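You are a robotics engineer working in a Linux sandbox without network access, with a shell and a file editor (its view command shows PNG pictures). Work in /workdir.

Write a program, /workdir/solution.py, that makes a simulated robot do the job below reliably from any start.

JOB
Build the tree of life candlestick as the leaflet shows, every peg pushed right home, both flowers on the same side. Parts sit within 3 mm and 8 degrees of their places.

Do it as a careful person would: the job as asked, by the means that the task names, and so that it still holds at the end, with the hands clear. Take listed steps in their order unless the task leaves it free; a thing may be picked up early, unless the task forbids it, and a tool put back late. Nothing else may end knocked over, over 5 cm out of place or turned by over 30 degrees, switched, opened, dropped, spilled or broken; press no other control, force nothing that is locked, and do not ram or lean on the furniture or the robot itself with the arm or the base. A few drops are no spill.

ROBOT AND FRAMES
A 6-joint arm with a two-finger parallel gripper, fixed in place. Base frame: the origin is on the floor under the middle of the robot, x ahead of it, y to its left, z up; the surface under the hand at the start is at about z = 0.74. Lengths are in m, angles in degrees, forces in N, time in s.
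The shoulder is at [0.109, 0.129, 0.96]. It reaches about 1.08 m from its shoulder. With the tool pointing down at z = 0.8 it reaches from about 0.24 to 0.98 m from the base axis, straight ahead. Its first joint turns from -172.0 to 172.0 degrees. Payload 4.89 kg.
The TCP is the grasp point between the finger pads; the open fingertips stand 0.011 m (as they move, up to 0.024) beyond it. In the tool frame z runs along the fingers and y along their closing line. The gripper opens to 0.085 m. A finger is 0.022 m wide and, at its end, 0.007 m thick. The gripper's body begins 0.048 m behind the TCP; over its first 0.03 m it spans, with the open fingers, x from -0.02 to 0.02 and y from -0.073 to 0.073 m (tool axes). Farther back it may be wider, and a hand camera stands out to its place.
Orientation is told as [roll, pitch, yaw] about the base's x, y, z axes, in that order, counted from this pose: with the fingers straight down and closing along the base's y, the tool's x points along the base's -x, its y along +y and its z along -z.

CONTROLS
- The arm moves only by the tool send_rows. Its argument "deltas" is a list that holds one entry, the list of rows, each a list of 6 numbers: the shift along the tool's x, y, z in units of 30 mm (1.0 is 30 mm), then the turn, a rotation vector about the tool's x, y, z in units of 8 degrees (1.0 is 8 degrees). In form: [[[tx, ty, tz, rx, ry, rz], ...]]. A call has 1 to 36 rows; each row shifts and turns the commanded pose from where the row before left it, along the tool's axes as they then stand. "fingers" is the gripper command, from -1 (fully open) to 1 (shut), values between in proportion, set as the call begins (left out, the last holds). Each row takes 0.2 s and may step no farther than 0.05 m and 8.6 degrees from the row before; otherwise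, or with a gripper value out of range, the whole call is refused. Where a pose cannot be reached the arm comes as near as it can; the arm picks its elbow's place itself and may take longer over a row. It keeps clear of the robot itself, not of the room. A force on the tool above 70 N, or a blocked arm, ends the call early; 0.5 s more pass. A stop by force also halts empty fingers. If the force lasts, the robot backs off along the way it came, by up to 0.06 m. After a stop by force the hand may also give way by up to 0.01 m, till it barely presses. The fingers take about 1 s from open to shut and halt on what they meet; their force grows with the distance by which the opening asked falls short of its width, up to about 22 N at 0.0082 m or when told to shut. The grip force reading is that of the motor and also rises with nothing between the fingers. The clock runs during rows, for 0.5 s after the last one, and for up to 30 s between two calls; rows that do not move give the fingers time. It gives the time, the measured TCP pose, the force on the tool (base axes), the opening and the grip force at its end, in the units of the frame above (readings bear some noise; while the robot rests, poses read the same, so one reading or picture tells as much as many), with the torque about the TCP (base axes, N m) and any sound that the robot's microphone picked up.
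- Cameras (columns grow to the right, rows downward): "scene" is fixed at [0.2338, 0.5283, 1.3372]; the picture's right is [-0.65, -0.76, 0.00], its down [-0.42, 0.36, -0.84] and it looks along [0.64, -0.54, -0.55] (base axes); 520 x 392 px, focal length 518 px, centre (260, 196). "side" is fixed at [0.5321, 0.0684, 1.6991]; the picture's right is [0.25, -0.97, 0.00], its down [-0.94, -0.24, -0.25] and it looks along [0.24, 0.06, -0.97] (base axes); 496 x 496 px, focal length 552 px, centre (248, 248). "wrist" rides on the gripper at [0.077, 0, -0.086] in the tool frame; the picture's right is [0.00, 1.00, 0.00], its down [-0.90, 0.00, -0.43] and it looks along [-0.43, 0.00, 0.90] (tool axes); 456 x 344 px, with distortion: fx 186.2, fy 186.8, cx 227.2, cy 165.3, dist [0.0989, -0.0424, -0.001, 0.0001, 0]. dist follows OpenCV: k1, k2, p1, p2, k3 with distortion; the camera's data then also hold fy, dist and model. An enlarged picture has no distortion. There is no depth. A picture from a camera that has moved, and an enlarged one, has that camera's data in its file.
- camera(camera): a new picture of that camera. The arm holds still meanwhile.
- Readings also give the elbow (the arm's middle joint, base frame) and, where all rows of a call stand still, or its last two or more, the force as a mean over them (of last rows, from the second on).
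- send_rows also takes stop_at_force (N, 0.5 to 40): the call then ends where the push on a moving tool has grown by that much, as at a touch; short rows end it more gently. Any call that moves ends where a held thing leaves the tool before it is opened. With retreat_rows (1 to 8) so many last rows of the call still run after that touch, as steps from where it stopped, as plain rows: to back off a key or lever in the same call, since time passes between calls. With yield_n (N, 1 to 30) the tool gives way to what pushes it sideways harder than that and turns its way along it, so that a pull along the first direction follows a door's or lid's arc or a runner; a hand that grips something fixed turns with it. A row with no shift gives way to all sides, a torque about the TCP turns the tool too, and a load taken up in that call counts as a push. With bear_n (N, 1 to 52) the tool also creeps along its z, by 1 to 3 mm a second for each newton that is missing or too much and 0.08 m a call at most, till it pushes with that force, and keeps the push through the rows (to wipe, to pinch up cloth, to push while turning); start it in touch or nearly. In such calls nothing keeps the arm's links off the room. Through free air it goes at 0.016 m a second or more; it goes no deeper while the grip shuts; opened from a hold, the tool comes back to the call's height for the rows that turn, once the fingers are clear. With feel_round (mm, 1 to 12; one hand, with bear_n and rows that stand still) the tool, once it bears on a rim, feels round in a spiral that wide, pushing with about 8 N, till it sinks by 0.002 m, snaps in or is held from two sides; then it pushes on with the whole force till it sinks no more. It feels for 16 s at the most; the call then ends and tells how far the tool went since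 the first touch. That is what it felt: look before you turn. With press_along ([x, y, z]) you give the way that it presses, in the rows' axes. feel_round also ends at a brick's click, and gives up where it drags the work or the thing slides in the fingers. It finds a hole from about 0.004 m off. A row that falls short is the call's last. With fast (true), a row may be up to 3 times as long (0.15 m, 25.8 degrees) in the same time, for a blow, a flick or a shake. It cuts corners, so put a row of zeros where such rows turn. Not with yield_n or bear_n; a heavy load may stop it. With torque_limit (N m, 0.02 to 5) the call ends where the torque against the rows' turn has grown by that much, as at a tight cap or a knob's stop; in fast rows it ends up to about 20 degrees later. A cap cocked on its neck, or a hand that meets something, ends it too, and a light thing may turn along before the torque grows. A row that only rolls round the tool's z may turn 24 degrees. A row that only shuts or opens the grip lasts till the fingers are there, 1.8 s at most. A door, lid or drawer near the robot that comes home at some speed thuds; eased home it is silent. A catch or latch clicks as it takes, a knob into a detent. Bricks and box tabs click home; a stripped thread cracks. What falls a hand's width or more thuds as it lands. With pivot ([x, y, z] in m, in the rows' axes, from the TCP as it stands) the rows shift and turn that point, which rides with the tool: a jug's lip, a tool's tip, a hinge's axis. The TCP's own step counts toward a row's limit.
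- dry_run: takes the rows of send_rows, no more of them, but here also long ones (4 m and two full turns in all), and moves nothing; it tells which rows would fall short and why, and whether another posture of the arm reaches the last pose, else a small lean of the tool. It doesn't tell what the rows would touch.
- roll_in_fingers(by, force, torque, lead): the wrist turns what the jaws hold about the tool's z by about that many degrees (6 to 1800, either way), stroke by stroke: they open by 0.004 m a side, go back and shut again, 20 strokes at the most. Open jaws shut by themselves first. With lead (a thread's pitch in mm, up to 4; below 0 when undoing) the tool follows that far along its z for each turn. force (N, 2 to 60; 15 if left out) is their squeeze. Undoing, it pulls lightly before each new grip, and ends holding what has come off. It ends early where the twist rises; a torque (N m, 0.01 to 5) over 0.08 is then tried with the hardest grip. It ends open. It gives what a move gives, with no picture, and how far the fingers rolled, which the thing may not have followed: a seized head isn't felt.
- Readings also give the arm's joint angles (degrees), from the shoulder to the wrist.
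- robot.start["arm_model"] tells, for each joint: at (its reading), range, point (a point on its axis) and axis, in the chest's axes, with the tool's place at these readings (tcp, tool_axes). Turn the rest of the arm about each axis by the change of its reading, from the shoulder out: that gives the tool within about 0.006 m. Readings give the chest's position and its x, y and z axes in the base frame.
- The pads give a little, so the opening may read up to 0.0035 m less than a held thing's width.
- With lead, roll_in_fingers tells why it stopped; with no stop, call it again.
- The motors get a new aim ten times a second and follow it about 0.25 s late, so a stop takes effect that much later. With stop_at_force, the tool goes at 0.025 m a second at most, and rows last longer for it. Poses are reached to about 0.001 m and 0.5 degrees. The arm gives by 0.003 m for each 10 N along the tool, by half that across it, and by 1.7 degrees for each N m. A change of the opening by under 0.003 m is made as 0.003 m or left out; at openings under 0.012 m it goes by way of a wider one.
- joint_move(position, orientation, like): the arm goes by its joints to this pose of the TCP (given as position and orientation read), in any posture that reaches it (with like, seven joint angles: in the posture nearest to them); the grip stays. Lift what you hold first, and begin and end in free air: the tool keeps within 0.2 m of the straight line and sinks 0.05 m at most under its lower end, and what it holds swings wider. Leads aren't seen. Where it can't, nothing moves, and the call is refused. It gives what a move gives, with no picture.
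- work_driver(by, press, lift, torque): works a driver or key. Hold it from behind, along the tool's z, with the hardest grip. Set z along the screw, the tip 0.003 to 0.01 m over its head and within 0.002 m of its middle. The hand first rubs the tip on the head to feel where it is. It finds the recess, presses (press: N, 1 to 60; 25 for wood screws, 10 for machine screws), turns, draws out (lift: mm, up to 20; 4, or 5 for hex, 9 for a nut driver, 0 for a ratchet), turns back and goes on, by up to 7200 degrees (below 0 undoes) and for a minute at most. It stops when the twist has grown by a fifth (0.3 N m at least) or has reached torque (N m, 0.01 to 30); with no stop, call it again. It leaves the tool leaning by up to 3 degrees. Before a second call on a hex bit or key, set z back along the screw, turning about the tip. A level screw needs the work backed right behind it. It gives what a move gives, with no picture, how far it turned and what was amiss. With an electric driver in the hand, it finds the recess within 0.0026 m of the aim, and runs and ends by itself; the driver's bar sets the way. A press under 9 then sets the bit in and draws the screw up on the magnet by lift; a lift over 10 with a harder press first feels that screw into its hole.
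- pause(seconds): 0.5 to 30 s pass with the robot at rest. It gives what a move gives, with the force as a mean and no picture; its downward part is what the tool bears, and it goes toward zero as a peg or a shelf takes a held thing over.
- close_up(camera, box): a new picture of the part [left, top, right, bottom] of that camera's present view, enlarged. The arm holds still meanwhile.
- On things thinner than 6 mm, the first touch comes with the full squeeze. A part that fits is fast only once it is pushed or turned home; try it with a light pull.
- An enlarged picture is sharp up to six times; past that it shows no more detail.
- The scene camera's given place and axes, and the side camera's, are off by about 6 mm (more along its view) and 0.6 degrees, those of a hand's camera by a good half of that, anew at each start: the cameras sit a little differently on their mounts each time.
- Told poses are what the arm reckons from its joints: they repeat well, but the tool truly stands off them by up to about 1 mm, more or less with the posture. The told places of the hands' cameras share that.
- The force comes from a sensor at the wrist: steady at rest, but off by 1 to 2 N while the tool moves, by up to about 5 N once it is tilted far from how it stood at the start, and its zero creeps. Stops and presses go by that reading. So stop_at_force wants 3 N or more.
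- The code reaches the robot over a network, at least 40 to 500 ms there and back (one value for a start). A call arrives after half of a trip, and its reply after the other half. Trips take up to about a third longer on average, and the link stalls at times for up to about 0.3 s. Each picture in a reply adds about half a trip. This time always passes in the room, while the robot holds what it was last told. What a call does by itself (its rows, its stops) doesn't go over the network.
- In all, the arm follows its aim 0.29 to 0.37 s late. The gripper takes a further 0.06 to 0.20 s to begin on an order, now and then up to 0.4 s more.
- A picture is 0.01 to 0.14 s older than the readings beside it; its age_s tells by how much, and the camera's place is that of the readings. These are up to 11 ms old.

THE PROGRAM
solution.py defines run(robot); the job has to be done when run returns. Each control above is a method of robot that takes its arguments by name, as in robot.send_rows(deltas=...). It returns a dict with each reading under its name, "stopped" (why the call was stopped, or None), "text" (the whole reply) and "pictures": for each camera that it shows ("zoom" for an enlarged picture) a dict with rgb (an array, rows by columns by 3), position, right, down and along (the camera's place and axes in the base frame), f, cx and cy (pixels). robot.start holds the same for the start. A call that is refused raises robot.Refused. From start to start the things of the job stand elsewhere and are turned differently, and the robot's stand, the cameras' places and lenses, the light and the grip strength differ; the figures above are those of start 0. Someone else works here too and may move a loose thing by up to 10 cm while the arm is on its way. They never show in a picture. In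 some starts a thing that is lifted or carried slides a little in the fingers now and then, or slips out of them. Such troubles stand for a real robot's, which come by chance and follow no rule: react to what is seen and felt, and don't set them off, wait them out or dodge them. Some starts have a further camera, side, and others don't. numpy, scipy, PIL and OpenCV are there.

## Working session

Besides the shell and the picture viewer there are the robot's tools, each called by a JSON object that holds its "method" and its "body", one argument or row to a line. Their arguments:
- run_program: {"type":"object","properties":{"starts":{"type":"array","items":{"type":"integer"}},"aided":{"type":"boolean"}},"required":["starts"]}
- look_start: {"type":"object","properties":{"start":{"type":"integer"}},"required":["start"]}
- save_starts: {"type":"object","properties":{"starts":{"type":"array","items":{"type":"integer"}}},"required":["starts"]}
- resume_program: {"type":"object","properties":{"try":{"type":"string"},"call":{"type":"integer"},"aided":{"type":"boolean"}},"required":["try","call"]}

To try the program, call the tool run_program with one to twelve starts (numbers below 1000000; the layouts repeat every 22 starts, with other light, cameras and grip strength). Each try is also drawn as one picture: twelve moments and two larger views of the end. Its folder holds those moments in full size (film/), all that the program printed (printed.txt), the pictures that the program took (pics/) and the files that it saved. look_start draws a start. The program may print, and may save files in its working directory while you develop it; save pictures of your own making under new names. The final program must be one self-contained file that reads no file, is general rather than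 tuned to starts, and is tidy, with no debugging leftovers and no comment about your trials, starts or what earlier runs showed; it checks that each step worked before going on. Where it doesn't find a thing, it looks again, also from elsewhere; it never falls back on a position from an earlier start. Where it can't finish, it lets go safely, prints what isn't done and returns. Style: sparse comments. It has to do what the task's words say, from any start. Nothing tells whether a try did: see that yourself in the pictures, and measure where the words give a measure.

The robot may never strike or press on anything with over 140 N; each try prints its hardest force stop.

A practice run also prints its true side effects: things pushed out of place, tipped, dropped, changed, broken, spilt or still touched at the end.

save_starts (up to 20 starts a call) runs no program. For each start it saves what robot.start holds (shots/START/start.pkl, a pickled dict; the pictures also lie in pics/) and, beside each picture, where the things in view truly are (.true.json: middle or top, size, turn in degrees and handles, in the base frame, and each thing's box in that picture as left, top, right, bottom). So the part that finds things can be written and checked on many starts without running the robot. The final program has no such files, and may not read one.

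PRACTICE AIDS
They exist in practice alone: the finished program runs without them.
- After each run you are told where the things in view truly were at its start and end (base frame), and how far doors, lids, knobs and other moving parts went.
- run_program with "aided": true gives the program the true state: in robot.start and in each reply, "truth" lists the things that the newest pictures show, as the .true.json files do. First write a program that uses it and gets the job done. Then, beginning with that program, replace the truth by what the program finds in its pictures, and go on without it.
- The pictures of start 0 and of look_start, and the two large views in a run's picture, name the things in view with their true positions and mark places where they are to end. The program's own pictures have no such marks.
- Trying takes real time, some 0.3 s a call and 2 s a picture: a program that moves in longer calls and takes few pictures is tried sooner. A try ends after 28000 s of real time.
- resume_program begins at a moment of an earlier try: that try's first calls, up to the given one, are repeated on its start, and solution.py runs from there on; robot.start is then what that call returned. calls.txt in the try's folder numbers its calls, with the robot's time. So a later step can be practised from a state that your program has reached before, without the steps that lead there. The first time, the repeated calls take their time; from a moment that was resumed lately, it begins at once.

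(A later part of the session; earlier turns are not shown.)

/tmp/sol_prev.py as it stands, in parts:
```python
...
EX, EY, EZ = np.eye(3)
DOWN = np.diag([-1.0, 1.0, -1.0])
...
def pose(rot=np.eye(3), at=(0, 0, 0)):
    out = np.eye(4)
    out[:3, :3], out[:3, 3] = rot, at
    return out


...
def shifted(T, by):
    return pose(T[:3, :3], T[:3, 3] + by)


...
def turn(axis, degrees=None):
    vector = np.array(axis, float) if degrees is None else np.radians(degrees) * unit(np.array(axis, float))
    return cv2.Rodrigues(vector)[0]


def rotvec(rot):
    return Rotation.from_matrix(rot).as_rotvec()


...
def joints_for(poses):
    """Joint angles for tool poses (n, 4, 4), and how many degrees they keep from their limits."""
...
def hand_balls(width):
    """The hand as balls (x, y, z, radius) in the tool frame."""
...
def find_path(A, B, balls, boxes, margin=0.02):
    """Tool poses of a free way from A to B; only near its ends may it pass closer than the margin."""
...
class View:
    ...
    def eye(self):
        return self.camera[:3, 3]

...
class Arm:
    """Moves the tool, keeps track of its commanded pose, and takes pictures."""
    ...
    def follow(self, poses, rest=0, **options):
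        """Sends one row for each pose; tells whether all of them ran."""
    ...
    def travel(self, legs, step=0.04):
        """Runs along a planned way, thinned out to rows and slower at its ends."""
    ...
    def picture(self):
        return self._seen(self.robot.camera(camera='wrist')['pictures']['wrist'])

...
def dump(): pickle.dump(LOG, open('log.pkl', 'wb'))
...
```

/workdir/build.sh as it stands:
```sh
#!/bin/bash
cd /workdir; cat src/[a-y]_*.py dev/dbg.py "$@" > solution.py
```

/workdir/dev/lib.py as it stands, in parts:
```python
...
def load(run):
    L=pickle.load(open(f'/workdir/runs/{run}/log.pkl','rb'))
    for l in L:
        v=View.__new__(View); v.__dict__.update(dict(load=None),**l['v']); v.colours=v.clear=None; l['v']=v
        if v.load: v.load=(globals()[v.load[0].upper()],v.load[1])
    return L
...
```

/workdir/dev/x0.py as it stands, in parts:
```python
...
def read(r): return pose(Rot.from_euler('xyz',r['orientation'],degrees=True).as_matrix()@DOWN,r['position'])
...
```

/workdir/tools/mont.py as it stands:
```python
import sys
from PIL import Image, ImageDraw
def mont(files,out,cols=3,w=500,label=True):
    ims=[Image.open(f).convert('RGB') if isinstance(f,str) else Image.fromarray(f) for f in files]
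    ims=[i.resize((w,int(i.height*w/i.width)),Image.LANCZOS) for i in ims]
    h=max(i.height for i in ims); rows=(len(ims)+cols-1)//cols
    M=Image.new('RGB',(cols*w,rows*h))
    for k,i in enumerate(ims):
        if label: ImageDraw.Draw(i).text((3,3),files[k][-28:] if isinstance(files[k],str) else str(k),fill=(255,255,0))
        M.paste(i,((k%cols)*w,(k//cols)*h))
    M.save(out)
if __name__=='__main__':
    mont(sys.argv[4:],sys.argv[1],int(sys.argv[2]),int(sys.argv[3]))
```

View /workdir/start0/pics/000_side.png

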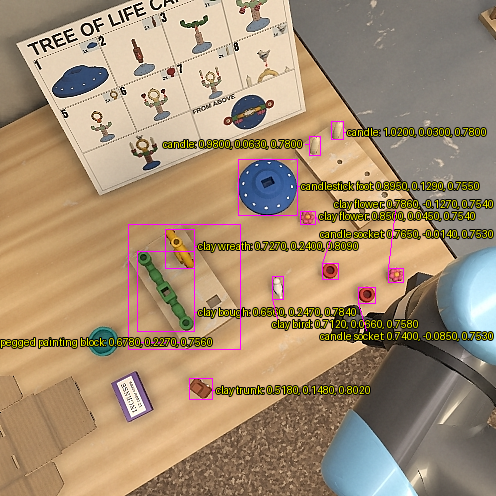

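```bash
cd /workdir && cat > dev/t_jit.py <<'E'
exec(open('/workdir/dev/lib.py').read())
R=pickle.load(open('runs/018_start9/r.pkl','rb'))
q0=None
for tag,aim,tool,p,o,q in R:
    qa=joints_for(aim[None])[0][0]; qt=joints_for(tool[None])[0][0]
    if q0 is None: q0=qa
    print(f'{tag:7s}', 'pic-aim', ((tool[:3,3]-aim[:3,3])*1e3).round(2), np.degrees(rotvec(tool[:3,:3]@aim[:3,:3].T)).round(2), 'read-pic', ((np.array(p)-tool[:3,3])*1e3).round(1), 'dq aim', (qa-q0).round(2)[:3], 'err', (qt-qa).round(3))
E
python3 dev/t_jit.py
```

```text
j0 1    pic-aim [-0.31 -0.65  0.11] [ 0.01 -0.09 -0.13] read-pic [0.  0.3 0.1] dq aim [0. 0. 0.] err [-0.061 -0.067  0.134  0.166 -0.009  0.081]
j0 2    pic-aim [-0.03  0.02  0.21] [ 0.02 -0.08 -0.14] read-pic [-0.2  0.2 -0.1] dq aim [ 0.03 -0.    0.  ] err [ 0.003 -0.04   0.077  0.142  0.004  0.151]
j0 3    pic-aim [-1.02 -0.09  0.09] [ 0.02 -0.07 -0.2 ] read-pic [-0.2  0.4  0.1] dq aim [ 0.06 -0.    0.  ] err [-0.024 -0.151  0.266  0.214  0.014  0.178]
j0 4    pic-aim [-0.93  0.55 -0.02] [ 0.02 -0.07 -0.21] read-pic [-0.2  0.4  0.1] dq aim [0.09 0.   0.  ] err [ 0.039 -0.134  0.259  0.235  0.042  0.256]
j0 5    pic-aim [-0.93  0.17  0.09] [ 0.01 -0.07 -0.24] read-pic [-0.3  0.4  0. ] dq aim [ 0.12 -0.    0.  ] err [ 0.009 -0.142  0.256  0.228  0.042  0.255]
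j0 6    pic-aim [-0.93 -0.21  0.08] [ 0.01 -0.07 -0.27] read-pic [-0.2  0.4  0. ] dq aim [ 0.15 -0.    0.  ] err [-0.021 -0.141  0.255  0.226  0.043  0.254]
j0 5    pic-aim [-0.93  0.17  0.08] [ 0.01 -0.07 -0.24] read-pic [-0.2  0.4  0.1] dq aim [ 0.12 -0.    0.  ] err [ 0.009 -0.141  0.254  0.226  0.044  0.255]
j0 4    pic-aim [-0.93  0.55  0.08] [ 0.02 -0.07 -0.21] read-pic [-0.2  0.4  0.1] dq aim [0.09 0.   0.  ] err [ 0.039 -0.141  0.253  0.221  0.042  0.256]
j0 3    pic-aim [-1.21 -0.18  0.03] [ 0.02 -0.09 -0.19] read-pic [ 0.1  0.4 -0. ] dq aim [ 0.06 -0.    0.  ] err [-0.04  -0.174  0.321  0.261 -0.002  0.158]
j0 2    pic-aim [-1.21  0.09  0.02] [ 0.02 -0.09 -0.16] read-pic [ 0.1  0.6 -0. ] dq aim [ 0.03 -0.    0.  ] err [-0.018 -0.173  0.319  0.258 -0.001  0.152]
j0 1    pic-aim [-0.03 -0.31  0.2 ] [ 0.03 -0.07 -0.12] read-pic [-0.4  0.1 -0.3] dq aim [0. 0. 0.] err [-0.031 -0.036  0.066  0.116 -0.015  0.102]
j0 0    pic-aim [-0.03  0.07  0.2 ] [ 0.03 -0.07 -0.09] read-pic [-0.4  0.1 -0.2] dq aim [-0.03 -0.    0.  ] err [-0.002 -0.036  0.066  0.115 -0.019  0.102]
j1 1    pic-aim [-0.02  0.06  0.56] [ 0.02 -0.1  -0.1 ] read-pic [-0.4  0.1 -0.2] dq aim [-0.03  0.03  0.  ] err [-0.001 -0.066  0.066  0.116 -0.016  0.107]
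j1 2    pic-aim [-0.12  0.06  0.03] [ 0.   -0.13 -0.09] read-pic [-0.3  0.2 -0.4] dq aim [-0.03  0.06 -0.  ] err [-0.001 -0.049  0.145  0.244 -0.01   0.096]
j1 3    pic-aim [-0.11  0.06  0.39] [-0.   -0.16 -0.09] read-pic [-0.2  0.2 -0.3] dq aim [-0.03  0.09  0.  ] err [-0.001 -0.079  0.145  0.244 -0.01   0.096]
j1 4    pic-aim [-0.11  0.06  0.75] [-0.01 -0.19 -0.09] read-pic [-0.2  0.2 -0.3] dq aim [-0.03  0.12  0.  ] err [-0.002 -0.108  0.142  0.236 -0.013  0.095]
j1 5    pic-aim [-0.1  -0.05 -0.08] [-0.01 -0.22 -0.1 ] read-pic [-0.5  0.2 -0.3] dq aim [-0.03  0.15  0.  ] err [-0.012 -0.059  0.219  0.395 -0.018  0.097]
j1 6    pic-aim [-0.09 -0.05  0.29] [-0.02 -0.25 -0.1 ] read-pic [-0.5  0.2 -0.3] dq aim [-0.03  0.18  0.  ] err [-0.012 -0.088  0.218  0.393 -0.017  0.097]
j1 5    pic-aim [-0.1  -0.06 -0.08] [-0.01 -0.22 -0.1 ] read-pic [-0.5  0.3 -0.3] dq aim [-0.03  0.15  0.  ] err [-0.011 -0.058  0.217  0.391 -0.014  0.1  ]
j1 4    pic-aim [-0.11 -0.05 -0.45] [-0.   -0.19 -0.1 ] read-pic [-0.5  0.2 -0.3] dq aim [-0.03  0.12 -0.  ] err [-0.013 -0.028  0.217  0.388 -0.019  0.098]
j1 3    pic-aim [-0.2  -0.05  0.1 ] [ 0.   -0.17 -0.1 ] read-pic [-0.2  0.4 -0. ] dq aim [-0.03  0.09  0.  ] err [-0.014 -0.072  0.183  0.291 -0.019  0.094]
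j1 2    pic-aim [-0.21 -0.15 -0.26] [ 0.01 -0.14 -0.1 ] read-pic [-0.2  0.5 -0.1] dq aim [-0.03  0.06 -0.  ] err [-0.023 -0.041  0.182  0.288 -0.021  0.086]
j1 1    pic-aim [-0.21 -0.16 -0.63] [ 0.02 -0.11 -0.1 ] read-pic [-0.2  0.6 -0.1] dq aim [-0.03  0.03  0.  ] err [-0.023 -0.011  0.181  0.287 -0.017  0.091]
j1 0    pic-aim [-0.43  0.25 -0.12] [ 0.03 -0.06 -0.1 ] read-pic [-0.1  0.   0.3] dq aim [-0.03 -0.    0.  ] err [ 0.009 -0.062  0.155  0.17  -0.007  0.117]
j2 1    pic-aim [-0.23  0.1   0.25] [ 0.01 -0.1  -0.1 ] read-pic [-0.1  0.2  0.2] dq aim [-0.03  0.    0.03] err [ 0.    -0.07   0.121  0.163 -0.007  0.109]
j2 2    pic-aim [ 0.28 -0.26 -0.37] [ 0.01 -0.14 -0.1 ] read-pic [-0.5  0.5 -0.2] dq aim [-0.03  0.    0.06] err [-0.02   0.025  0.096  0.268 -0.016  0.092]
j2 3    pic-aim [-0.71 -0.01  0.01] [-0.   -0.18 -0.1 ] read-pic [-0.1  0.5 -0.2] dq aim [-0.03 -0.    0.09] err [-0.021 -0.13   0.294  0.355 -0.015  0.092]
j2 4    pic-aim [-0.51 -0.07  0.28] [-0.02 -0.21 -0.1 ] read-pic [ 0.   0.5 -0.2] dq aim [-0.03  0.    0.12] err [-0.02  -0.13   0.264  0.357 -0.012  0.092]
j2 5    pic-aim [-0.32 -0.11  0.55] [-0.02 -0.24 -0.1 ] read-pic [ 0.   0.5 -0.2] dq aim [-0.03 -0.    0.15] err [-0.021 -0.131  0.236  0.357 -0.017  0.086]
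j2 6    pic-aim [-0.04 -0.14 -0.21] [-0.03 -0.25 -0.09] read-pic [-0.3  0.2 -0.1] dq aim [-0.03 -0.    0.18] err [-0.018 -0.05   0.244  0.463 -0.016  0.079]
j2 5    pic-aim [-0.24 -0.09 -0.47] [-0.02 -0.23 -0.09] read-pic [-0.3  0.2 -0. ] dq aim [-0.03 -0.    0.15] err [-0.018 -0.05   0.274  0.463 -0.016  0.079]
j2 4    pic-aim [-0.32  0.05  0.28] [ 0.  -0.2 -0.1] read-pic [-0.3  0.1 -0.1] dq aim [-0.03  0.    0.12] err [-0.011 -0.106  0.226  0.337 -0.025  0.103]
j2 3    pic-aim [-0.52  0.1   0.02] [ 0.01 -0.17 -0.1 ] read-pic [-0.4  0.2 -0.1] dq aim [-0.03 -0.    0.09] err [-0.011 -0.106  0.255  0.335 -0.024  0.103]
j2 2    pic-aim [-0.71  0.15 -0.25] [ 0.01 -0.15 -0.1 ] read-pic [-0.4  0.1 -0.1] dq aim [-0.03  0.    0.06] err [-0.01  -0.107  0.286  0.339 -0.022  0.102]
j2 1    pic-aim [-0.03 -0.1  -0.54] [ 0.02 -0.1  -0.1 ] read-pic [-0.3  0.3 -0.1] dq aim [-0.03  0.    0.03] err [-0.014  0.007  0.137  0.257 -0.015  0.095]
j2 0    pic-aim [ 0.07 -0.05  0.3 ] [ 0.03 -0.07 -0.1 ] read-pic [-0.7  0.3 -0.2] dq aim [-0.03 -0.    0.  ] err [-0.008 -0.03   0.039  0.092 -0.017  0.104]
same    pic-aim [ 0.08 -0.05  0.3 ] [ 0.03 -0.07 -0.1 ] read-pic [-0.7  0.3 -0.2] dq aim [-0.03  0.    0.  ] err [-0.008 -0.03   0.04   0.095 -0.019  0.104]
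same    pic-aim [ 0.08 -0.05  0.3 ] [ 0.03 -0.07 -0.1 ] read-pic [-0.7  0.3 -0.2] dq aim [-0.03  0.    0.  ] err [-0.008 -0.03   0.04   0.095 -0.019  0.104]
same    pic-aim [ 0.08 -0.05  0.3 ] [ 0.03 -0.07 -0.1 ] read-pic [-0.7  0.3 -0.2] dq aim [-0.03  0.    0.  ] err [-0.008 -0.03   0.04   0.095 -0.019  0.104]
down    pic-aim [ 0.08 -0.05  0.2 ] [ 0.03 -0.07 -0.1 ] read-pic [-0.5  0.4 -0.5] dq aim [-0.03  0.    0.  ] err [-0.008 -0.023  0.046  0.108 -0.018  0.106]
down    pic-aim [ 0.08 -0.05  0.2 ] [ 0.03 -0.07 -0.1 ] read-pic [-0.4  0.4 -0.1] dq aim [-0.03  0.    0.  ] err [-0.008 -0.023  0.046  0.108 -0.019  0.104]
down    pic-aim [0.08 0.05 0.3 ] [ 0.03 -0.07 -0.1 ] read-pic [-0.6  0.3 -0.3] dq aim [-0.03  0.    0.  ] err [ 0.    -0.03   0.041  0.097 -0.016  0.112]
down    pic-aim [ 0.08 -0.05  0.3 ] [ 0.03 -0.07 -0.1 ] read-pic [-0.5  0.4 -0.2] dq aim [-0.03  0.    0.  ] err [-0.008 -0.03   0.04   0.095 -0.019  0.104]
ramp    pic-aim [-0.21  0.07  0.23] [ 0.05 -0.09 -0.1 ] read-pic [-0.2  0.4 -0.1] dq aim [-0.03  0.07  0.06] err [-0.012 -0.063  0.109  0.14  -0.037  0.109]
ramp    pic-aim [-0.11  0.06  0.13] [ 0.03 -0.09 -0.09] read-pic [-0.2  0.3 -0. ] dq aim [-0.03  0.13  0.13] err [-0.005 -0.046  0.102  0.161 -0.022  0.101]
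ramp    pic-aim [-0.32  0.16  0.11] [ 0.04 -0.08 -0.1 ] read-pic [-0.1  0.3 -0.1] dq aim [-0.03  0.2   0.19] err [-0.003 -0.066  0.13   0.15  -0.027  0.113]
ramp    pic-aim [-0.21 -0.05  0.12] [ 0.03 -0.09 -0.1 ] read-pic [-0.4  0.6 -0.1] dq aim [-0.03  0.27  0.26] err [-0.016 -0.055  0.116  0.157 -0.023  0.098]
ramp    pic-aim [-0.13  0.05  0.18] [ 0.02 -0.06 -0.1 ] read-pic [-0.3  0.4 -0.3] dq aim [-0.03  0.33  0.32] err [-0.002 -0.045  0.078  0.109 -0.008  0.108]
ramp    pic-aim [-0.23  0.07  0.29] [ 0.02 -0.07 -0.09] read-pic [-0.1  0.3 -0.3] dq aim [-0.03  0.4   0.38] err [-0.003 -0.066  0.096  0.113 -0.01   0.092]
ramp    pic-aim [-0.23  0.49  0.01] [ 0.04 -0.08 -0.08] read-pic [-0.2  0.  -0.2] dq aim [-0.03  0.47  0.45] err [ 0.027 -0.048  0.121  0.162 -0.021  0.124]
ramp    pic-aim [-0.19  0.12  0.14] [ 0.02 -0.1  -0.12] read-pic [-0.1  0.3 -0.1] dq aim [-0.03  0.54  0.51] err [ 0.003 -0.057  0.123  0.182 -0.009  0.13 ]
ramp    pic-aim [-0.31  0.17 -0.17] [ 0.03 -0.09 -0.1 ] read-pic [-0.4  0.5  0.1] dq aim [-0.03  0.6   0.57] err [-0.002 -0.048  0.157  0.211 -0.028  0.108]
ramp    pic-aim [-0.32  0.25  0.41] [ 0.02 -0.08 -0.1 ] read-pic [-0.3  0.3 -0.2] dq aim [-0.03  0.67  0.63] err [ 0.01  -0.086  0.114  0.123 -0.009  0.121]
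```

```bash
cd /workdir && sed -n 1,140p runs/017_start8/out.txt | cut -c1-170
```

```text
cal [-3.0932  1.599  -3.553 ] [ 0.1197  0.0563 -0.022 ] [861.2  34.7 739.9] z[0. 0.] yaw -3.8 0.13064487466796695 [12, 12, 7, 12, 9, 12]
survey ['bough [613.5  88.7 761.6] z[-0.1 -0.1] yaw 40.4', 'wreath [682.9  71.7 761.8] z[ 0.1 -0.1] yaw 40.3', 'trunk [ 786.9 -130.6  739.3] z[ 0.  -0.1] yaw 60.1', 'sock
== trunk 55.5
  locate [ 786.4 -130.8  739. ] z[-0.1 -0.1] yaw 59.0 met 1.01 moved [-0.4718 -0.235  -0.3182]
  grasp [-2.5  0.  81.1] z[9.9 0. ] yaw 180.0 lean 10 open 38 tool [ 787.6 -128.8  820.1] z[-5.1 -8.5] yaw 59.0
   near met 1.00 1.00 [ 0.3567  0.002  -0.3774] tool off [  0.0577  -0.5104 -70.0034]
   near met 1.00 1.00 [ 0.2563  0.0637 -0.0893] tool off [ -0.0577  -0.0215 -30.8099]
   near met 1.00 0.99 [ 0.1232 -0.0845 -0.2422] tool off [ 0.4651  0.6039 -0.0445]
   grip t=92.0 [ 787.5 -128.7  820.1] aim-at [-0.3 -0.7 -0.7] F [ 0.1 -0.1  0.1] M [0.0, 0.02, 0.0] w 0.0201 23.7  
   held [ 0.3 -0.4  0.2] z[ 0.  -0.1] yaw 0.0  loose [ 0.5 -0.4 -0.4] z[ 0.9 -0.1] yaw 0.0
   track met 1.00 across 0.02 along 0.74 [ 0.  -0.1 -0.1] tip [11.17 -0.44 80.47]
   parent met 1.00 [ 0.   0.1 -0.6] z[ 0. -0.] yaw -0.0
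   track met 1.00 across -0.09 along 0.13 [-0.1  0.  -0. ] tip [11.37 -0.19 80.45]
   track met 1.00 across -0.09 along 0.36 [-0.1  0.2  0.1] tip [11.35 -0.29 80.46]
   miss [0.  0.5 0.2] z[ 0.  -0.1] yaw -0.2
   track met 1.00 across -0.10 along 0.33 [-0.1  0.2 -0.1] tip [11.36 -0.25 80.46]
   miss [ 0.4 -0.4 -0.7] z[-0.2 -0.1] yaw 0.3
   track met 1.00 across -0.01 along 0.35 [-0.1  0.2  0.1] tip [11.33 -0.27 80.46]
   miss [0.2 0.8 0.2] z[-0.2 -0.1] yaw -0.2
   track met 0.99 across -0.03 along 0.51 [-0.1  0.3  0. ] tip [11.36 -0.24 80.45]
   miss [ 0.4 -0.5 -0.1] z[-0.2 -0.1] yaw 0.2
   track met 0.99 across -0.09 along 0.42 [-0.2  0.1 -0. ] tip [11.35 -0.26 80.45]
   miss [-1.3 -0.5 -0.1] z[ 0.3 -0. ] yaw 0.2
   track met 0.99 across 0.01 along 0.28 [-0.   0.3  0.2] tip [11.33 -0.25 80.44]
   miss [ 0.3  0.5 -0.3] z[-0.2 -0.1] yaw 0.3
   track met 1.00 across -0.00 along 0.47 [-0.1  0.3 -0. ] tip [11.37 -0.23 80.45]
   miss [0.3 0.6 0.4] z[-0.2 -0.1] yaw -0.2
   track met 0.99 across -0.07 along 0.28 [-0.1  0.1  0.1] tip [11.35 -0.27 80.46]
   miss [ 0.3 -0.4 -0.1] z[-0.1 -0.1] yaw -0.4
     18.5 [0. 0. 0.] [0.2 0.6]
     17.4 [-0.1 -0.3  0. ] [0.5 0.4]
     15.5 [-0.2 -0.1  0.2] [0.5 0.5]
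     15.2 [-0.9 -0.4  2.4] [0.4 0.4]
     12.6 [-0.3 -0.4  0.3] [0.3 0.5]
     11.4 [-0.3 -0.4  0.3] [0.2 0.2]
     7.0 [ 0.1 -0.4  0. ] [0.4 0.4]
     2.7 [-0.  -0.3  0.1] [0.3 0.3]
     1.8 [-0.  -0.3  0.2] [0.3 0.2]
     0.5 [-0.1 -0.4  0.4] [0.2 0.4]
     -0.6 [-0.  -0.3  0.7] [0.4 0.3]
     -0.6 [ 0.1 -0.3  3.2] [0.4 0.3]
     -0.6 [-0.  -0.2  5.3] [0.4 0.3]
  check [861.1  35.  739.3] z[ 0. -0.] yaw -3.8 
     trunk 0.99 [ 0.288   0.4212 -0.4314] 0.4
== bough 174.1
  locate [612.5  87.9 762. ] z[0.1 0. ] yaw 40.4 met 1.02 moved [-0.9789 -0.807   0.4242]
  grasp [-6.2  0.  30.2] z[19.6  0. ] yaw 180.0 lean 20 open 40 tool [607.8  83.9 792.2] z[14.8 12.7] yaw -139.6
   near met 1.00 1.00 [ 0.594   0.198  -0.3017] tool off [  0.5463   0.0349 -71.9848]
   near met 1.00 1.00 [ 0.8098  0.3399 -0.6732] tool off [ -0.5836   0.5377 -29.8327]
   near met 1.00 1.00 [ 0.8886  0.448  -0.8152] tool off [ 0.6135 -0.4762 -0.2576]
   grip t=202.9 [608.6  84.6 791.5] aim-at [ 0.1 -0.  -1.1] F [-0.9  0.   1.3] M [-0.07, -0.14, -0.06] w 0.0221 23.9  
   held [0.  0.3 0. ] z[-0.  -0.7] yaw -0.1  loose [0.  0.3 0.2] z[-0.2 -0.7] yaw -0.1
   track met 1.00 across -2.95 along 1.61 [ 0.3  0.2 -0.2] SLID tip [ 5.61  0.15 33.64]
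   parent met 1.00 [ 0.8 -0.3 -0.2] z[-0.1  0.1] yaw -0.2
   track met 1.00 across -0.18 along 0.09 [0.1 0.1 0. ] tip [ 5.62  0.18 33.65]
   track met 1.00 across 0.02 along -0.03 [ 0.2 -0.1 -0.1] tip [ 5.61  0.17 33.65]
   miss [-0.2 -0.3 -0.2] z[ 0.  -0.1] yaw -0.0
   track met 1.00 across -0.09 along -0.01 [ 0.1  0.  -0. ] tip [ 5.6   0.17 33.65]
   miss [-0.   0.8  0.6] z[-0.5 -0.2] yaw -0.0
   track met 1.00 across -0.17 along 0.04 [ 0.1  0.1 -0. ] tip [ 5.62  0.15 33.65]
   miss [ 0.3 -0.4 -0.5] z[-0.   0.4] yaw -0.0
   track met 1.00 across -0.15 along 0.09 [ 0.2  0.1 -0.1] tip [ 5.59  0.14 33.65]
   miss [ 0.4 -0.2  0.3] z[ 0.  -0.1] yaw 0.0
   track met 1.00 across -0.25 along 0.16 [ 0.1  0.1 -0. ] tip [ 5.61  0.11 33.66]
   miss [-0.8  0.8  0.3] z[ 0. -0.] yaw 0.0
   track met 1.00 across -0.28 along 0.14 [0.  0.2 0. ] tip [ 5.63  0.18 33.66]
   miss [ 0.3 -0.  -0. ] z[ 0.  -0.1] yaw -0.0
   track met 1.00 across -0.23 along 0.10 [ 0.1  0.1 -0. ] tip [ 5.62  0.18 33.66]
   miss [ 0.6  0.1 -0.4] z[-0.4 -0.2] yaw -0.0
   track met 1.00 across -0.27 along 0.15 [ 0.1  0.2 -0. ] tip [ 5.62  0.15 33.66]
   miss [-0.6 -0.3  0.2] z[ 0.1 -0.1] yaw 0.0
     48.5 [0. 0. 0.] [ 0.2 -0.2]
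     47.1 [0.2 0.1 0. ] [ 0.5 -0.1]
     45.8 [0.4 0.1 0.1] [ 0.5 -0.3]
     43.7 [0.7 0.  0.2] [ 0.7 -0.1]
     42.2 [0.6 0.  0.2] [ 0.4 -0.3]
     38.1 [ 0.4  0.1 -0.1] [ 0.6 -0.1]
     34.4 [ 0.6 -0.1  0.1] [ 0.7 -0.2]
     30.2 [ 0.4 -0.   0.1] [ 0.8 -0.2]
     26.5 [0.3 0.3 0.4] [ 0.2 -0.2]
     22.0 [0.5 0.2 0.2] [ 0.2 -0.2]
     17.9 [0.5 0.1 0.2] [ 0.2 -0.3]
     13.8 [0.2 0.1 0.1] [ 0.1 -0.1]
     9.9 [0.4 0.1 0. ] [ 0.2 -0.3]
     5.7 [0.3 0.  0.4] [ 0.4 -0.3]
     2.3 [0.5 0.3 0.1] [ 0.6 -0.2]
     1.1 [0.4 0.2 0.5] [ 0.4 -0. ]
     1.1 [0.5 0.2 3.2] [0.4 0. ]
     1.1 [0.6 0.3 5.5] [0.4 0. ]
  check [861.3  35.1 739.2] z[ 0. -0.] yaw -3.9 
     trunk 0.95 [ 0.2022  0.2681 -0.4866] 4.0
     bough 0.92 [-0.1554 -0.5751  1.3725] 4.0
== left flower 299.5
  locate [ 756.5 -196.2  739.2] z[-0.1  0. ] yaw 25.7 met 1.02 moved [-0.7128 -0.3511  0.231 ]
  grasp [-7.6  0.  40.9] z[36.8  0. ] yaw 180.0 lean 40 open 42 tool [ 749.6 -199.5  780.1] z[33.2 16. ] yaw -154.3
   near met 0.01 0.01 [-0.0041  0.0047 -0.0037] tool off [ -1.1372   1.0061 -70.7522]
Looking again: the flower has moved.
survey ['wreath [682.8  71.4 761.9] z[ 0. -0.] yaw 40.6', 'socket [ 706.7 -222.8  739.3] z[ 0. -0.] yaw -1.8', 'socket [775.7 149.9 739.7] z[ 0.1 -0. ] yaw 3.4', 'flower 
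  check [861.4  35.2 739.2] z[ 0. -0.] yaw -3.8 
     trunk 0.94 [ 0.1964  0.0042 -0.5271] 3.9
     bough 0.91 [-0.0735 -0.4663  1.3909] 4.1
== left flower 381.1
  locate [ 827.  -231.5  739.3] z[ 0.1 -0. ] yaw 7.7 met 1.05 moved [-0.842  -0.4128 -0.0491]
  grasp [-7.6  0.  40.9] z[36.8  0. ] yaw 180.0 lean 40 open 42 tool [ 822.4 -225.5  780.3] z[ 22.4 -29.1] yaw 127.7
   near met 0.95 0.93 [0.0355 0.0031 0.1643] tool off [  0.6624   2.1776 -72.2778]
   near met 0.93 0.92 [-0.0341  0.0299  0.2104] tool off [  0.0233  -0.2563 -29.3905]
   near met 0.92 0.86 [ 0.1164 -0.2473  0.0729] tool off [ 0.1881  0.3586 -0.5693]
   grip t=414.1 [ 822.4 -226.1  780.6] aim-at [-0.4 -2.3 -1.5] F [-1.3 -1.2  0.9] M [0.21, -0.12, 0.17] w 0.0258 23.8  
   held [ 0.  -0.5  0.1] z[-0.   0.4] yaw -0.2  loose [-1.1 -0.5  0.4] z[0.9 0.4] yaw -0.2
   track met 0.96 across -0.12 along -1.52 [-0.   0.2 -0. ] tip [21.06 -0.43 36.39]
   parent met 0.95 [-0.1 -0.7  0.2] z[-0.3  0.2] yaw -0.5
   track met 0.94 across -0.13 along -1.72 [-0.1  0.6 -0.1] tip [21.05 -0.44 36.39]
   track met 0.95 across -0.17 along -2.32 [-0.1  1.1 -0. ] tip [21.05 -0.43 36.39]
   miss [ 0.4 -0.3 -0.2] z[ 0.1 -0.1] yaw 0.2
   track met 0.94 across -0.15 along -1.89 [-0.1  0.8 -0. ] tip [21.05 -0.44 36.39]
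   miss [-0.9  0.5 -0.1] z[ 0.1 -0. ] yaw 0.2
   track met 0.95 across -0.16 along -2.16 [-0.  1. -0.] tip [21.05 -0.42 36.39]
   miss [ 0.2  0.  -0.2] z[ 0.1 -0.1] yaw 0.2
   track met 0.95 across -0.15 along -2.00 [-0.1  0.8 -0.1] tip [21.05 -0.43 36.38]
   miss [ 0.5 -0.2 -0.2] z[ 0.1 -0.1] yaw -0.3
   track met 0.95 across -0.17 along -2.30 [0.  1.1 0. ] tip [21.05 -0.42 36.39]
   miss [-0.7  0.6 -0.2] z[ 0.1 -0.1] yaw 0.2
   track met 0.95 across -0.14 along -1.82 [-0.1  0.8 -0. ] tip [21.05 -0.42 36.39]
   miss [-0.6 -0.3  0.8] z[ 0.1 -0.1] yaw 0.2
   track met 0.95 across -0.15 along -2.02 [-0.1  0.9 -0. ] tip [21.05 -0.42 36.39]
   miss [ 0.6 -0.6 -0.2] z[-0.   0.4] yaw 0.2
   inside 6.0 [861.3  35.4 829.8] z[-0.1 -0.6] yaw -5.2 [0.5  4.02 0.85]
   inside 9.7 [861.6  35.5 829.7] z[-0.2 -0.5] yaw -5.2 [0.43 3.52 0.44]
   inside 13.3 [861.7  35.8 829.7] z[-0.2 -0.5] yaw -5.2 [0.15 3.6  0.57]
   pinch t=482.9 [825.4  28.8 858.2] aim-at [-0.6 -1.  -1.1] F [-0.3  0.4  0.1] M [-0.03, -0.04, 0.01] w 0.0456 0.1  
   pinch t=485.7 [824.4  29.3 858.4] aim-at [ 0.1 -1.1 -0.9] F [-0.3  0.3  0.1] M [0.0, -0.02, 0.01] w 0.0394 0.1  
   pinch t=488.5 [825.5  29.4 858.4] aim-at [-0.3 -1.2 -0.7] F [-0.2  0.4 -0.3] M [-0.03, 0.07, 0.0] w 0.0357 0.2  
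   pinch t=491.1 [825.8  30.2 858.7] aim-at [-1.  -1.1 -0.9] F [-0.1  0.4 -0.1] M [-0.02, -0.02, -0.01] w 0.0326 0.1  
   pinch t=493.8 [824.6  31.6 858.7] aim-at [-0.3 -1.  -1. ] F [-0.1  0.3 -0.1] M [-0.01, 0.02, 0.0] w 0.0296 0.1  
   pinch t=500.3 [824.6  31.6 858.7] aim-at [-0.3 -1.  -1. ] F [-0.1  0.6 -0. ] M [-0.06, 0.03, 0.01] w 0.0289 24.1  
  check [861.1  34.9 739.4] z[-0. -0.] yaw -3.8 
     trunk 0.99 [ 0.6521  0.504  -0.2328] 2.5
     bough 0.93 [ 0.6663 -0.4846  0.8599] 2.2
     left flower 0.93 [ 0.742  -0.5387  1.2055] 3.4
== right flower 517.1
```

```bash
cd /workdir && cat > dev/e9.py <<'E'
def run(robot):
    a=Arm(robot); R=[]; rng=np.random.default_rng(1)
    def rec(tag):
        v=a.picture(); R.append((tag,a.aim.copy(),v.tool,a.last['position'],a.last['orientation'],a.last['joint angles']))
    for name,T in (('A',pose(turn(EZ,20)@turn(EY,-20)@DOWN,(.78,.0,.95))),('B',pose(turn(EZ,-50)@turn(EY,-35)@DOWN,(.62,.30,.98)))):
        a.travel(find_path(a.aim,T,hand_balls(.085),[]))
        for k in range(22):
            P=pose(turn(np.radians(rng.uniform(-1,1,3)))@T[:3,:3],T[:3,3]+rng.uniform(-.002,.002,3))
            a.follow([pose(turn(np.radians([2,2,2]))@P[:3,:3],P[:3,3]+[.004,.003,.005])]*2+[P],rest=2); rec(name+' diag')
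        for k in range(14):
            P=shifted(T,rng.uniform(-.002,.002,3))
            a.follow([shifted(P,[0,0,.005])]*2+[P],rest=2); rec(name+' vert')
    for k in range(10):
        P=shifted(T,rng.uniform(-.002,.002,3))
        e=Rotation.from_matrix(P[:3,:3]@DOWN).as_euler('xyz',degrees=True)
        a.last=robot.joint_move(position=P[:3,3].tolist(),orientation=e.tolist()); a.aim=P; rec('jm')
    pickle.dump(R,open('r.pkl','wb'))
E
./build.sh dev/e9.py
```

```text
(no output)
```

{"method": "run_program", "body": {
  "starts": [9],
  "aided": true
}}

```text
start 9: the program ran to its end; ended at 193 s after 166 calls; force stops 0; side effects: none; picture: runs/019_start9/film.png
truly, at the start (base frame, m): candlestick foot middle [0.726, 0.12, 0.755], turned -90.0 degrees; clay trunk middle [0.847, 0.219, 0.802], turned -180.0 degrees; clay bough middle [0.627, 0.318, 0.784], turned 68.0 degrees; clay wreath middle [0.696, 0.336, 0.809], turned 68.0 degrees; clay bird middle [0.935, 0.26, 0.758], turned -21.0 degrees; candle socket middle [0.951, 0.192, 0.753], turned -154.0 degrees; candle middle [0.945, 0.112, 0.78], turned -45.0 degrees; clay flower middle [0.782, -0.02, 0.754], turned -80.0 degrees; candle socket middle [1.049, 0.156, 0.753], turned -40.0 degrees; candle middle [0.981, 0.075, 0.78], turned -45.0 degrees; clay flower middle [0.832, -0.128, 0.754], turned 88.0 degrees
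truly, at the end (base frame, m): candlestick foot middle [0.726, 0.12, 0.755], turned -90.0 degrees; clay trunk middle [0.847, 0.219, 0.802], turned -180.0 degrees; clay bough middle [0.627, 0.318, 0.784], turned 68.0 degrees; clay wreath middle [0.696, 0.336, 0.809], turned 68.0 degrees; clay bird middle [0.935, 0.26, 0.758], turned -21.0 degrees; candle socket middle [0.951, 0.192, 0.753], turned -154.0 degrees; candle middle [0.945, 0.112, 0.78], turned -45.0 degrees; clay flower middle [0.782, -0.02, 0.754], turned -80.0 degrees; candle socket middle [1.049, 0.156, 0.753], turned -40.0 degrees; candle middle [0.981, 0.075, 0.78], turned -45.0 degrees; clay flower middle [0.832, -0.128, 0.754], turned 88.0 degrees; pegged painting block middle [0.654, 0.307, 0.756], turned -22.0 degrees; clay ash dish middle [0.552, 0.403, 0.748], turned -45.0 degrees; incense packet middle [0.477, 0.329, 0.749], turned 41.0 degrees; brown mailer right inner wall middle [0.427, 0.428, 0.741], turned to 0.0 degrees (shut 90.0, open 0.0); brown mailer right wall top middle [0.403, 0.453, 0.741], turned to 0.0 degrees (shut 90.0, open 0.0)
truly, parts that move: brown mailer right inner wall turns from 90 (shut) to 0 (open) degrees: 0 at the start, 0 to 0 on the way, 0 at the end; brown mailer right wall top turns from 90 (shut) to 0 (open) degrees: 0 at the start, 0 to 0 on the way, 0 at the end
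```

```bash
cd /workdir && cat > dev/t_jit.py <<'E'
exec(open('/workdir/dev/lib.py').read())
R=pickle.load(open('runs/019_start9/r.pkl','rb'))
import collections
G=collections.defaultdict(list)
for tag,aim,tool,p,o,q in R: G[tag].append((aim,tool,q))
for tag,L in G.items():
    E=np.array([(t[:3,3]-a[:3,3])*1e3 for a,t,_ in L]); W=np.array([np.degrees(rotvec(t[:3,:3]@a[:3,:3].T)) for a,t,_ in L])
    print(tag,'pan',L[0][2][0],'mean',E.mean(0).round(2),'sd',E.std(0).round(2),'rot',W.mean(0).round(2),W.std(0).round(2))
    P=np.array([t[:3,3]*1e3 for a,t,_ in L])
    best=sorted([(-abs(np.exp(2j*np.pi*(P@[np.cos(np.radians(d)),np.sin(np.radians(d)),0])/s).mean()),d,s) for d in np.arange(0,180,1.) for s in np.arange(.6,1.5,.02)])[:1]
    bz=sorted([(-abs(np.exp(2j*np.pi*P[:,2]/s).mean()),s) for s in np.arange(.6,1.5,.02)])[:1]
    print('  lattice',np.round(best,2),np.round(bz,2))
    if 'A' in tag or 'jm' in tag:
        for (a,t,q),e,w in zip(L,E,W): print('   ',(a[:3,3]*1e3).round(2),(t[:3,3]*1e3).round(2),e.round(2),w.round(2))
E
python3 dev/t_jit.py
```

```text
A diag pan -14.5 mean [-0.34 -0.01  0.01] sd [0.27 0.24 0.21] rot [0.04 0.03 0.09] [0.11 0.1  0.12]
  lattice [[-0.42 45.    1.38]] [[-0.44  1.18]]
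    [781.79  -0.75 949.69] [781.45  -0.47 949.63] [-0.35  0.28 -0.06] [0.26 0.12 0.09]
    [778.11   1.01 950.15] [777.83   0.96 950.55] [-0.28 -0.05  0.4 ] [-0.01 -0.12  0.06]
    [779.81  -1.46 949.61] [779.51  -1.19 949.45] [-0.3   0.28 -0.16] [ 0.11 -0.12  0.06]
    [779.12  -0.06 951.92] [778.49   0.07 951.87] [-0.63  0.13 -0.05] [-0.04 -0.12  0.02]
    [779.11  -1.36 951.88] [778.6   -1.47 951.87] [-0.51 -0.11 -0.01] [-0.15  0.13 -0.08]
    [781.11   0.45 951.67] [780.16   0.11 951.81] [-0.94 -0.34  0.14] [-0.04  0.07  0.13]
    [778.25   0.57 951.41] [777.94   0.62 951.4 ] [-0.31  0.06 -0.01] [0.07 0.15 0.1 ]
    [780.04   0.04 951.01] [779.84   0.02 950.74] [-0.2  -0.03 -0.27] [ 0.04 -0.03 -0.07]
    [781.15  -1.23 951.21] [781.08  -0.99 951.11] [-0.06  0.25 -0.1 ] [0.03 0.17 0.27]
    [781.45   1.51 949.89] [781.2    1.77 949.8 ] [-0.25  0.26 -0.09] [ 0.14  0.1  -0.16]
    [780.88   1.34 949.13] [780.58   1.69 949.31] [-0.3   0.34  0.19] [ 0.05 -0.03  0.05]
    [781.85  -1.4  949.93] [782.15  -1.5  950.07] [ 0.3  -0.1   0.14] [-0.04 -0.08  0.23]
    [778.1    0.69 951.68] [777.4    0.76 952.  ] [-0.7   0.07  0.33] [-0.07  0.03  0.24]
    [778.98   1.07 948.85] [778.63   0.53 948.59] [-0.35 -0.55 -0.26] [ 0.26 -0.02  0.02]
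    [778.66  -0.5  949.27] [777.9   -0.81 949.34] [-0.76 -0.31  0.07] [-0.03  0.16  0.32]
    [778.02  -0.95 949.68] [777.56  -1.13 949.7 ] [-0.46 -0.18  0.02] [0.01 0.16 0.1 ]
    [780.9    0.62 949.72] [780.42   0.4  949.7 ] [-0.48 -0.21 -0.03] [0.11 0.07 0.09]
    [779.37   0.17 948.79] [779.43   0.07 949.18] [ 0.06 -0.11  0.4 ] [-0.02  0.11  0.29]
    [778.29  -0.97 951.05] [778.11  -1.16 950.68] [-0.18 -0.19 -0.37] [ 0.03 -0.15  0.07]
    [779.68   0.66 949.82] [779.45   1.07 949.73] [-0.23  0.41 -0.09] [-0.06  0.1   0.23]
    [779.46  -0.21 949.47] [779.1  -0.3 949.3] [-0.36 -0.09 -0.17] [ 0.26 -0.06 -0.03]
    [779.26  -0.75 950.31] [779.18  -0.81 950.58] [-0.08 -0.06  0.27] [-0.04  0.05  0.05]
A vert pan -14.3 mean [-0.27 -0.06  0.03] sd [0.25 0.27 0.27] rot [-0.24 -0.14  0.12] [0.01 0.01 0.01]
  lattice [[ -0.78 168.     1.1 ]] [[-0.27  1.48]]
    [781.89   1.1  951.16] [781.91   1.34 951.14] [ 0.02  0.25 -0.02] [-0.25 -0.14  0.11]
    [781.04   0.39 951.67] [780.5    0.28 951.74] [-0.54 -0.11  0.07] [-0.23 -0.14  0.12]
    [780.76   0.   948.31] [780.53  -0.58 948.76] [-0.23 -0.58  0.45] [-0.26 -0.15  0.1 ]
    [779.95  -1.15 948.53] [780.1   -1.65 948.53] [ 0.15 -0.5  -0.  ] [-0.25 -0.13  0.12]
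    [780.02   1.14 949.18] [779.48   0.81 949.53] [-0.54 -0.33  0.35] [-0.23 -0.13  0.14]
    [781.08   0.1  948.6 ] [780.41   0.37 948.95] [-0.67  0.27  0.35] [-0.24 -0.14  0.12]
    [781.86  -0.39 949.18] [781.31  -0.62 949.36] [-0.55 -0.23  0.18] [-0.23 -0.14  0.12]
    [781.39  -1.5  950.93] [781.2   -1.76 950.62] [-0.19 -0.26 -0.32] [-0.25 -0.12  0.11]
    [778.75  -0.43 948.93] [778.2   -0.25 948.93] [-0.55  0.18  0.01] [-0.24 -0.13  0.11]
    [781.36  -0.44 951.9 ] [781.31  -0.44 952.14] [-0.06  0.    0.25] [-0.25 -0.14  0.12]
    [780.5    0.77 950.09] [780.4    0.78 950.24] [-0.1   0.01  0.16] [-0.24 -0.14  0.13]
    [779.24  -0.42 951.76] [779.1   -0.15 951.42] [-0.14  0.26 -0.35] [-0.26 -0.13  0.12]
    [778.8    1.95 951.03] [778.71   2.16 950.74] [-0.1   0.21 -0.29] [-0.24 -0.14  0.12]
    [779.44   0.57 949.52] [779.2    0.57 949.13] [-0.24  0.01 -0.39] [-0.25 -0.13  0.13]
B diag pan 28.7 mean [-0.55  0.38  0.24] sd [0.24 0.21 0.24] rot [ 0.09 -0.03  0.13] [0.1  0.11 0.15]
  lattice [[-0.53 10.    0.7 ]] [[-0.37  1.48]]
B vert pan 28.3 mean [-0.62  0.62 -0.36] sd [0.23 0.14 0.32] rot [ 0.15  0.04 -0.08] [0.01 0.01 0.01]
  lattice [[-0.77 62.    0.6 ]] [[-0.43  0.92]]
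jm pan 28.4 mean [ 0.35  0.29 -0.13] sd [0.35 0.26 0.32] rot [ 0.15  0.04 -0.08] [0.01 0.01 0.01]
  lattice [[-0.75 81.    0.94]] [[-0.74  1.22]]
    [618.85 301.11 979.11] [619.59 301.59 978.8 ] [ 0.74  0.48 -0.32] [ 0.15  0.03 -0.08]
    [621.65 300.06 979.21] [621.4  300.01 978.77] [-0.25 -0.05 -0.44] [ 0.16  0.04 -0.07]
    [618.7  299.94 979.51] [619.4  300.3  979.98] [0.7  0.36 0.47] [ 0.16  0.04 -0.07]
    [620.49 299.99 978.15] [620.57 300.29 977.97] [ 0.08  0.29 -0.18] [ 0.16  0.04 -0.09]
    [621.33 298.21 981.31] [621.99 298.08 981.22] [ 0.66 -0.12 -0.09] [ 0.14  0.02 -0.08]
    [621.25 301.7  980.66] [621.5  302.   980.29] [ 0.25  0.31 -0.37] [ 0.14  0.05 -0.07]
    [618.64 299.77 979.76] [619.27 300.37 980.19] [0.63 0.61 0.44] [ 0.14  0.05 -0.09]
    [620.53 299.52 980.7 ] [621.16 300.27 980.29] [ 0.63  0.75 -0.42] [ 0.16  0.04 -0.1 ]
    [618.82 299.41 980.17] [618.7  299.59 980.21] [-0.12  0.18  0.03] [ 0.14  0.04 -0.07]
    [619.71 298.49 981.86] [619.89 298.6  981.47] [ 0.18  0.11 -0.4 ] [ 0.17  0.04 -0.08]
```

```bash
cd /workdir && cat > dev/e9.py <<'E'
def run(robot):
    a=Arm(robot); R=[]
    def rec(tag):
        v=a.picture(); R.append((tag,a.aim.copy(),v.tool))
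    T=pose(turn(EZ,-50)@turn(EY,-35)@DOWN,(.62,.30,.98))
    a.travel(find_path(a.aim,T,hand_balls(.085),[])); rec('0')
    P=T
    for n,e in zip('xyz',np.eye(3)):
        for s in [1]*16+[-1]*6:
            P=shifted(P,s*.0003*e); a.follow([P],rest=2); rec(n)
    for n,e in zip('XYZ',np.eye(3)):
        for s in [1]*10:
            P=pose(turn(e,.15*s)@P[:3,:3],P[:3,3]); a.follow([P],rest=2); rec(n)
    pickle.dump(R,open('r.pkl','wb'))
E
./build.sh dev/e9.py
```

```text
(no output)
```

{"method": "run_program", "body": {
  "starts": [9],
  "aided": true
}}

```text
start 9: the program ran to its end; ended at 193 s after 194 calls; force stops 0; side effects: none; picture: runs/020_start9/film.png
truly, at the start (base frame, m): candlestick foot middle [0.726, 0.12, 0.755], turned -90.0 degrees; clay trunk middle [0.847, 0.219, 0.802], turned -180.0 degrees; clay bough middle [0.627, 0.318, 0.784], turned 68.0 degrees; clay wreath middle [0.696, 0.336, 0.809], turned 68.0 degrees; clay bird middle [0.935, 0.26, 0.758], turned -21.0 degrees; candle socket middle [0.951, 0.192, 0.753], turned -154.0 degrees; candle middle [0.945, 0.112, 0.78], turned -45.0 degrees; clay flower middle [0.782, -0.02, 0.754], turned -80.0 degrees; candle socket middle [1.049, 0.156, 0.753], turned -40.0 degrees; candle middle [0.981, 0.075, 0.78], turned -45.0 degrees; clay flower middle [0.832, -0.128, 0.754], turned 88.0 degrees
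truly, at the end (base frame, m): candlestick foot middle [0.726, 0.12, 0.755], turned -90.0 degrees; clay trunk middle [0.847, 0.219, 0.802], turned -180.0 degrees; clay bough middle [0.627, 0.318, 0.784], turned 68.0 degrees; clay wreath middle [0.696, 0.336, 0.809], turned 68.0 degrees; clay bird middle [0.935, 0.26, 0.758], turned -21.0 degrees; candle socket middle [0.951, 0.192, 0.753], turned -154.0 degrees; candle middle [0.945, 0.112, 0.78], turned -45.0 degrees; clay flower middle [0.782, -0.02, 0.754], turned -80.0 degrees; candle socket middle [1.049, 0.156, 0.753], turned -40.0 degrees; candle middle [0.981, 0.075, 0.78], turned -45.0 degrees; clay flower middle [0.832, -0.128, 0.754], turned 88.0 degrees; pegged painting block middle [0.654, 0.307, 0.756], turned -22.0 degrees; clay ash dish middle [0.552, 0.403, 0.748], turned -45.0 degrees; incense packet middle [0.477, 0.329, 0.749], turned 41.0 degrees; brown mailer right inner wall middle [0.427, 0.428, 0.741], turned to 0.0 degrees (shut 90.0, open 0.0); brown mailer right wall top middle [0.403, 0.453, 0.741], turned to 0.0 degrees (shut 90.0, open 0.0)
truly, parts that move: brown mailer right inner wall turns from 90 (shut) to 0 (open) degrees: 0 at the start, 0 to 0 on the way, 0 at the end; brown mailer right wall top turns from 90 (shut) to 0 (open) degrees: 0 at the start, 0 to 0 on the way, 0 at the end
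```

```bash
cd /workdir && cat > dev/t_jit.py <<'E'
exec(open('/workdir/dev/lib.py').read())
R=pickle.load(open('runs/020_start9/r.pkl','rb'))
_,A0,T0=R[0]; last=T0
print(joints_for(A0[None])[0], A0[:3,:3].T)
for tag,aim,tool in R:
    d=(tool[:3,3]-last[:3,3])*1e3; w=np.degrees(rotvec(tool[:3,:3]@last[:3,:3].T)); last=tool
    if abs(d).max()>.15 or abs(w).max()>.05:
        print(tag,'aim',((aim[:3,3]-A0[:3,3])*1e3).round(1),np.degrees(rotvec(aim[:3,:3]@A0[:3,:3].T)).round(2),'jump',d.round(2),w.round(2),'err',((tool[:3,3]-aim[:3,3])*1e3).round(2))
E
python3 dev/t_jit.py
```

```text
[[ 28.3543  22.7217  95.8999 126.6667 124.1782  75.8773]] [[-0.5265  0.6275 -0.5736]
 [ 0.766   0.6428  0.    ]
 [ 0.3687 -0.4394 -0.8192]]
x aim [0.3 0.  0. ] [0. 0. 0.] jump [ 1.02 -0.27  0.16] [-0.01  0.04  0.03] err [0.19 0.31 0.04]
x aim [1.5 0.  0. ] [0. 0. 0.] jump [ 0.77 -0.24 -0.06] [-0.01 -0.03 -0.03] err [-0.24  0.07 -0.03]
x aim [2.4 0.  0. ] [0. 0. 0.] jump [ 1.12 -0.08 -0.01] [0.   0.01 0.02] err [-0.03 -0.01 -0.04]
x aim [3.6 0.  0. ] [0. 0. 0.] jump [ 1.13 -0.47  0.09] [ 0.02 -0.01  0.02] err [-0.1  -0.49  0.05]
x aim [4.5 0.  0. ] [0. 0. 0.] jump [0.66 0.17 1.09] [-0.    0.01 -0.02] err [-0.34 -0.31  1.13]
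x aim [3.9 0.  0. ] [0. 0. 0.] jump [-0.81 -0.22 -1.07] [-0.02 -0.   -0.01] err [-0.55 -0.53  0.05]
x aim [3. 0. 0.] [0. 0. 0.] jump [-1.08  0.21 -0.08] [ 0.   -0.02  0.01] err [-0.73 -0.32 -0.03]
y aim [3.  0.6 0. ] [0. 0. 0.] jump [ 0.09  1.1  -0.12] [ 0.01  0.   -0.01] err [-0.64  0.18 -0.15]
y aim [3.  1.8 0. ] [0. 0. 0.] jump [0.38 1.18 0.19] [ 0.01 -0.   -0.02] err [-0.26  0.16  0.05]
y aim [3.  2.7 0. ] [0. 0. 0.] jump [ 0.34  1.03 -0.18] [-0.01 -0.    0.02] err [ 0.07  0.29 -0.14]
y aim [3.  3.9 0. ] [0. 0. 0.] jump [0.09 0.91 0.13] [ 0.02  0.02 -0.  ] err [ 0.16 -0.01  0.  ]
y aim [3.  4.8 0. ] [0. 0. 0.] jump [0.02 0.8  0.15] [-0.02 -0.02  0.01] err [ 0.17 -0.11  0.15]
y aim [3.  4.2 0. ] [0. 0. 0.] jump [-0.12 -0.81 -0.23] [ 0.01  0.01 -0.01] err [ 0.05 -0.32 -0.08]
y aim [3.  3.3 0. ] [0. 0. 0.] jump [-0.3  -0.91  0.12] [-0.01 -0.01 -0.  ] err [-0.25 -0.42  0.04]
z aim [3.  3.  0.6] [0. 0. 0.] jump [ 0.12 -0.19  0.82] [-0.01 -0.01  0.01] err [-0.13 -0.31  0.26]
z aim [3.  3.  1.8] [0. 0. 0.] jump [0.01 0.21 1.08] [-0.    0.01  0.01] err [-0.12 -0.1   0.14]
z aim [3.  3.  2.7] [0. 0. 0.] jump [ 0.   -0.11  1.03] [-0.01 -0.01 -0.  ] err [-0.12 -0.2   0.27]
z aim [3.  3.  3.9] [0. 0. 0.] jump [-0.1   0.2   0.89] [0. 0. 0.] err [-0.21  0.   -0.04]
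z aim [3.  3.  3.3] [0. 0. 0.] jump [ 0.09 -0.2  -1.21] [ 0.02 -0.01 -0.01] err [-0.12 -0.2  -0.65]
X aim [3. 3. 3.] [0.3 0.  0. ] jump [-0.07  0.02  0.26] [ 0.49 -0.07 -0.  ] err [-0.19 -0.18 -0.09]
X aim [3. 3. 3.] [0.9 0.  0. ] jump [-0.03 -0.27  0.04] [ 0.47 -0.11  0.01] err [-0.22 -0.45 -0.04]
X aim [3. 3. 3.] [1.35 0.   0.  ] jump [ 0.03 -0.02  0.17] [ 0.44  0.3  -0.02] err [-0.19 -0.47  0.13]
Y aim [3. 3. 3.] [ 1.5   0.45 -0.01] jump [ 0.34 -0.16  0.01] [ 0.1   0.51 -0.01] err [ 0.14 -0.63  0.14]
Y aim [3. 3. 3.] [ 1.5   0.9  -0.01] jump [-0.16  0.03  0.26] [ 0.08  0.5  -0.01] err [-0.02 -0.6   0.4 ]
Y aim [3. 3. 3.] [ 1.5   1.5  -0.02] jump [ 0.16 -0.03 -0.16] [0.11 0.47 0.01] err [ 0.15 -0.63  0.24]
Z aim [3. 3. 3.] [1.49 1.51 0.43] jump [0.11 0.11 0.09] [-0.    0.01  0.49] err [ 0.16 -0.52  0.33]
Z aim [3. 3. 3.] [1.49 1.51 1.03] jump [-0.07 -0.08 -0.08] [-0.01 -0.01  0.49] err [ 0.09 -0.61  0.16]
Z aim [3. 3. 3.] [1.48 1.52 1.48] jump [-0.05 -0.24  0.4 ] [ 0.01 -0.01  0.51] err [ 0.04 -0.85  0.56]
```

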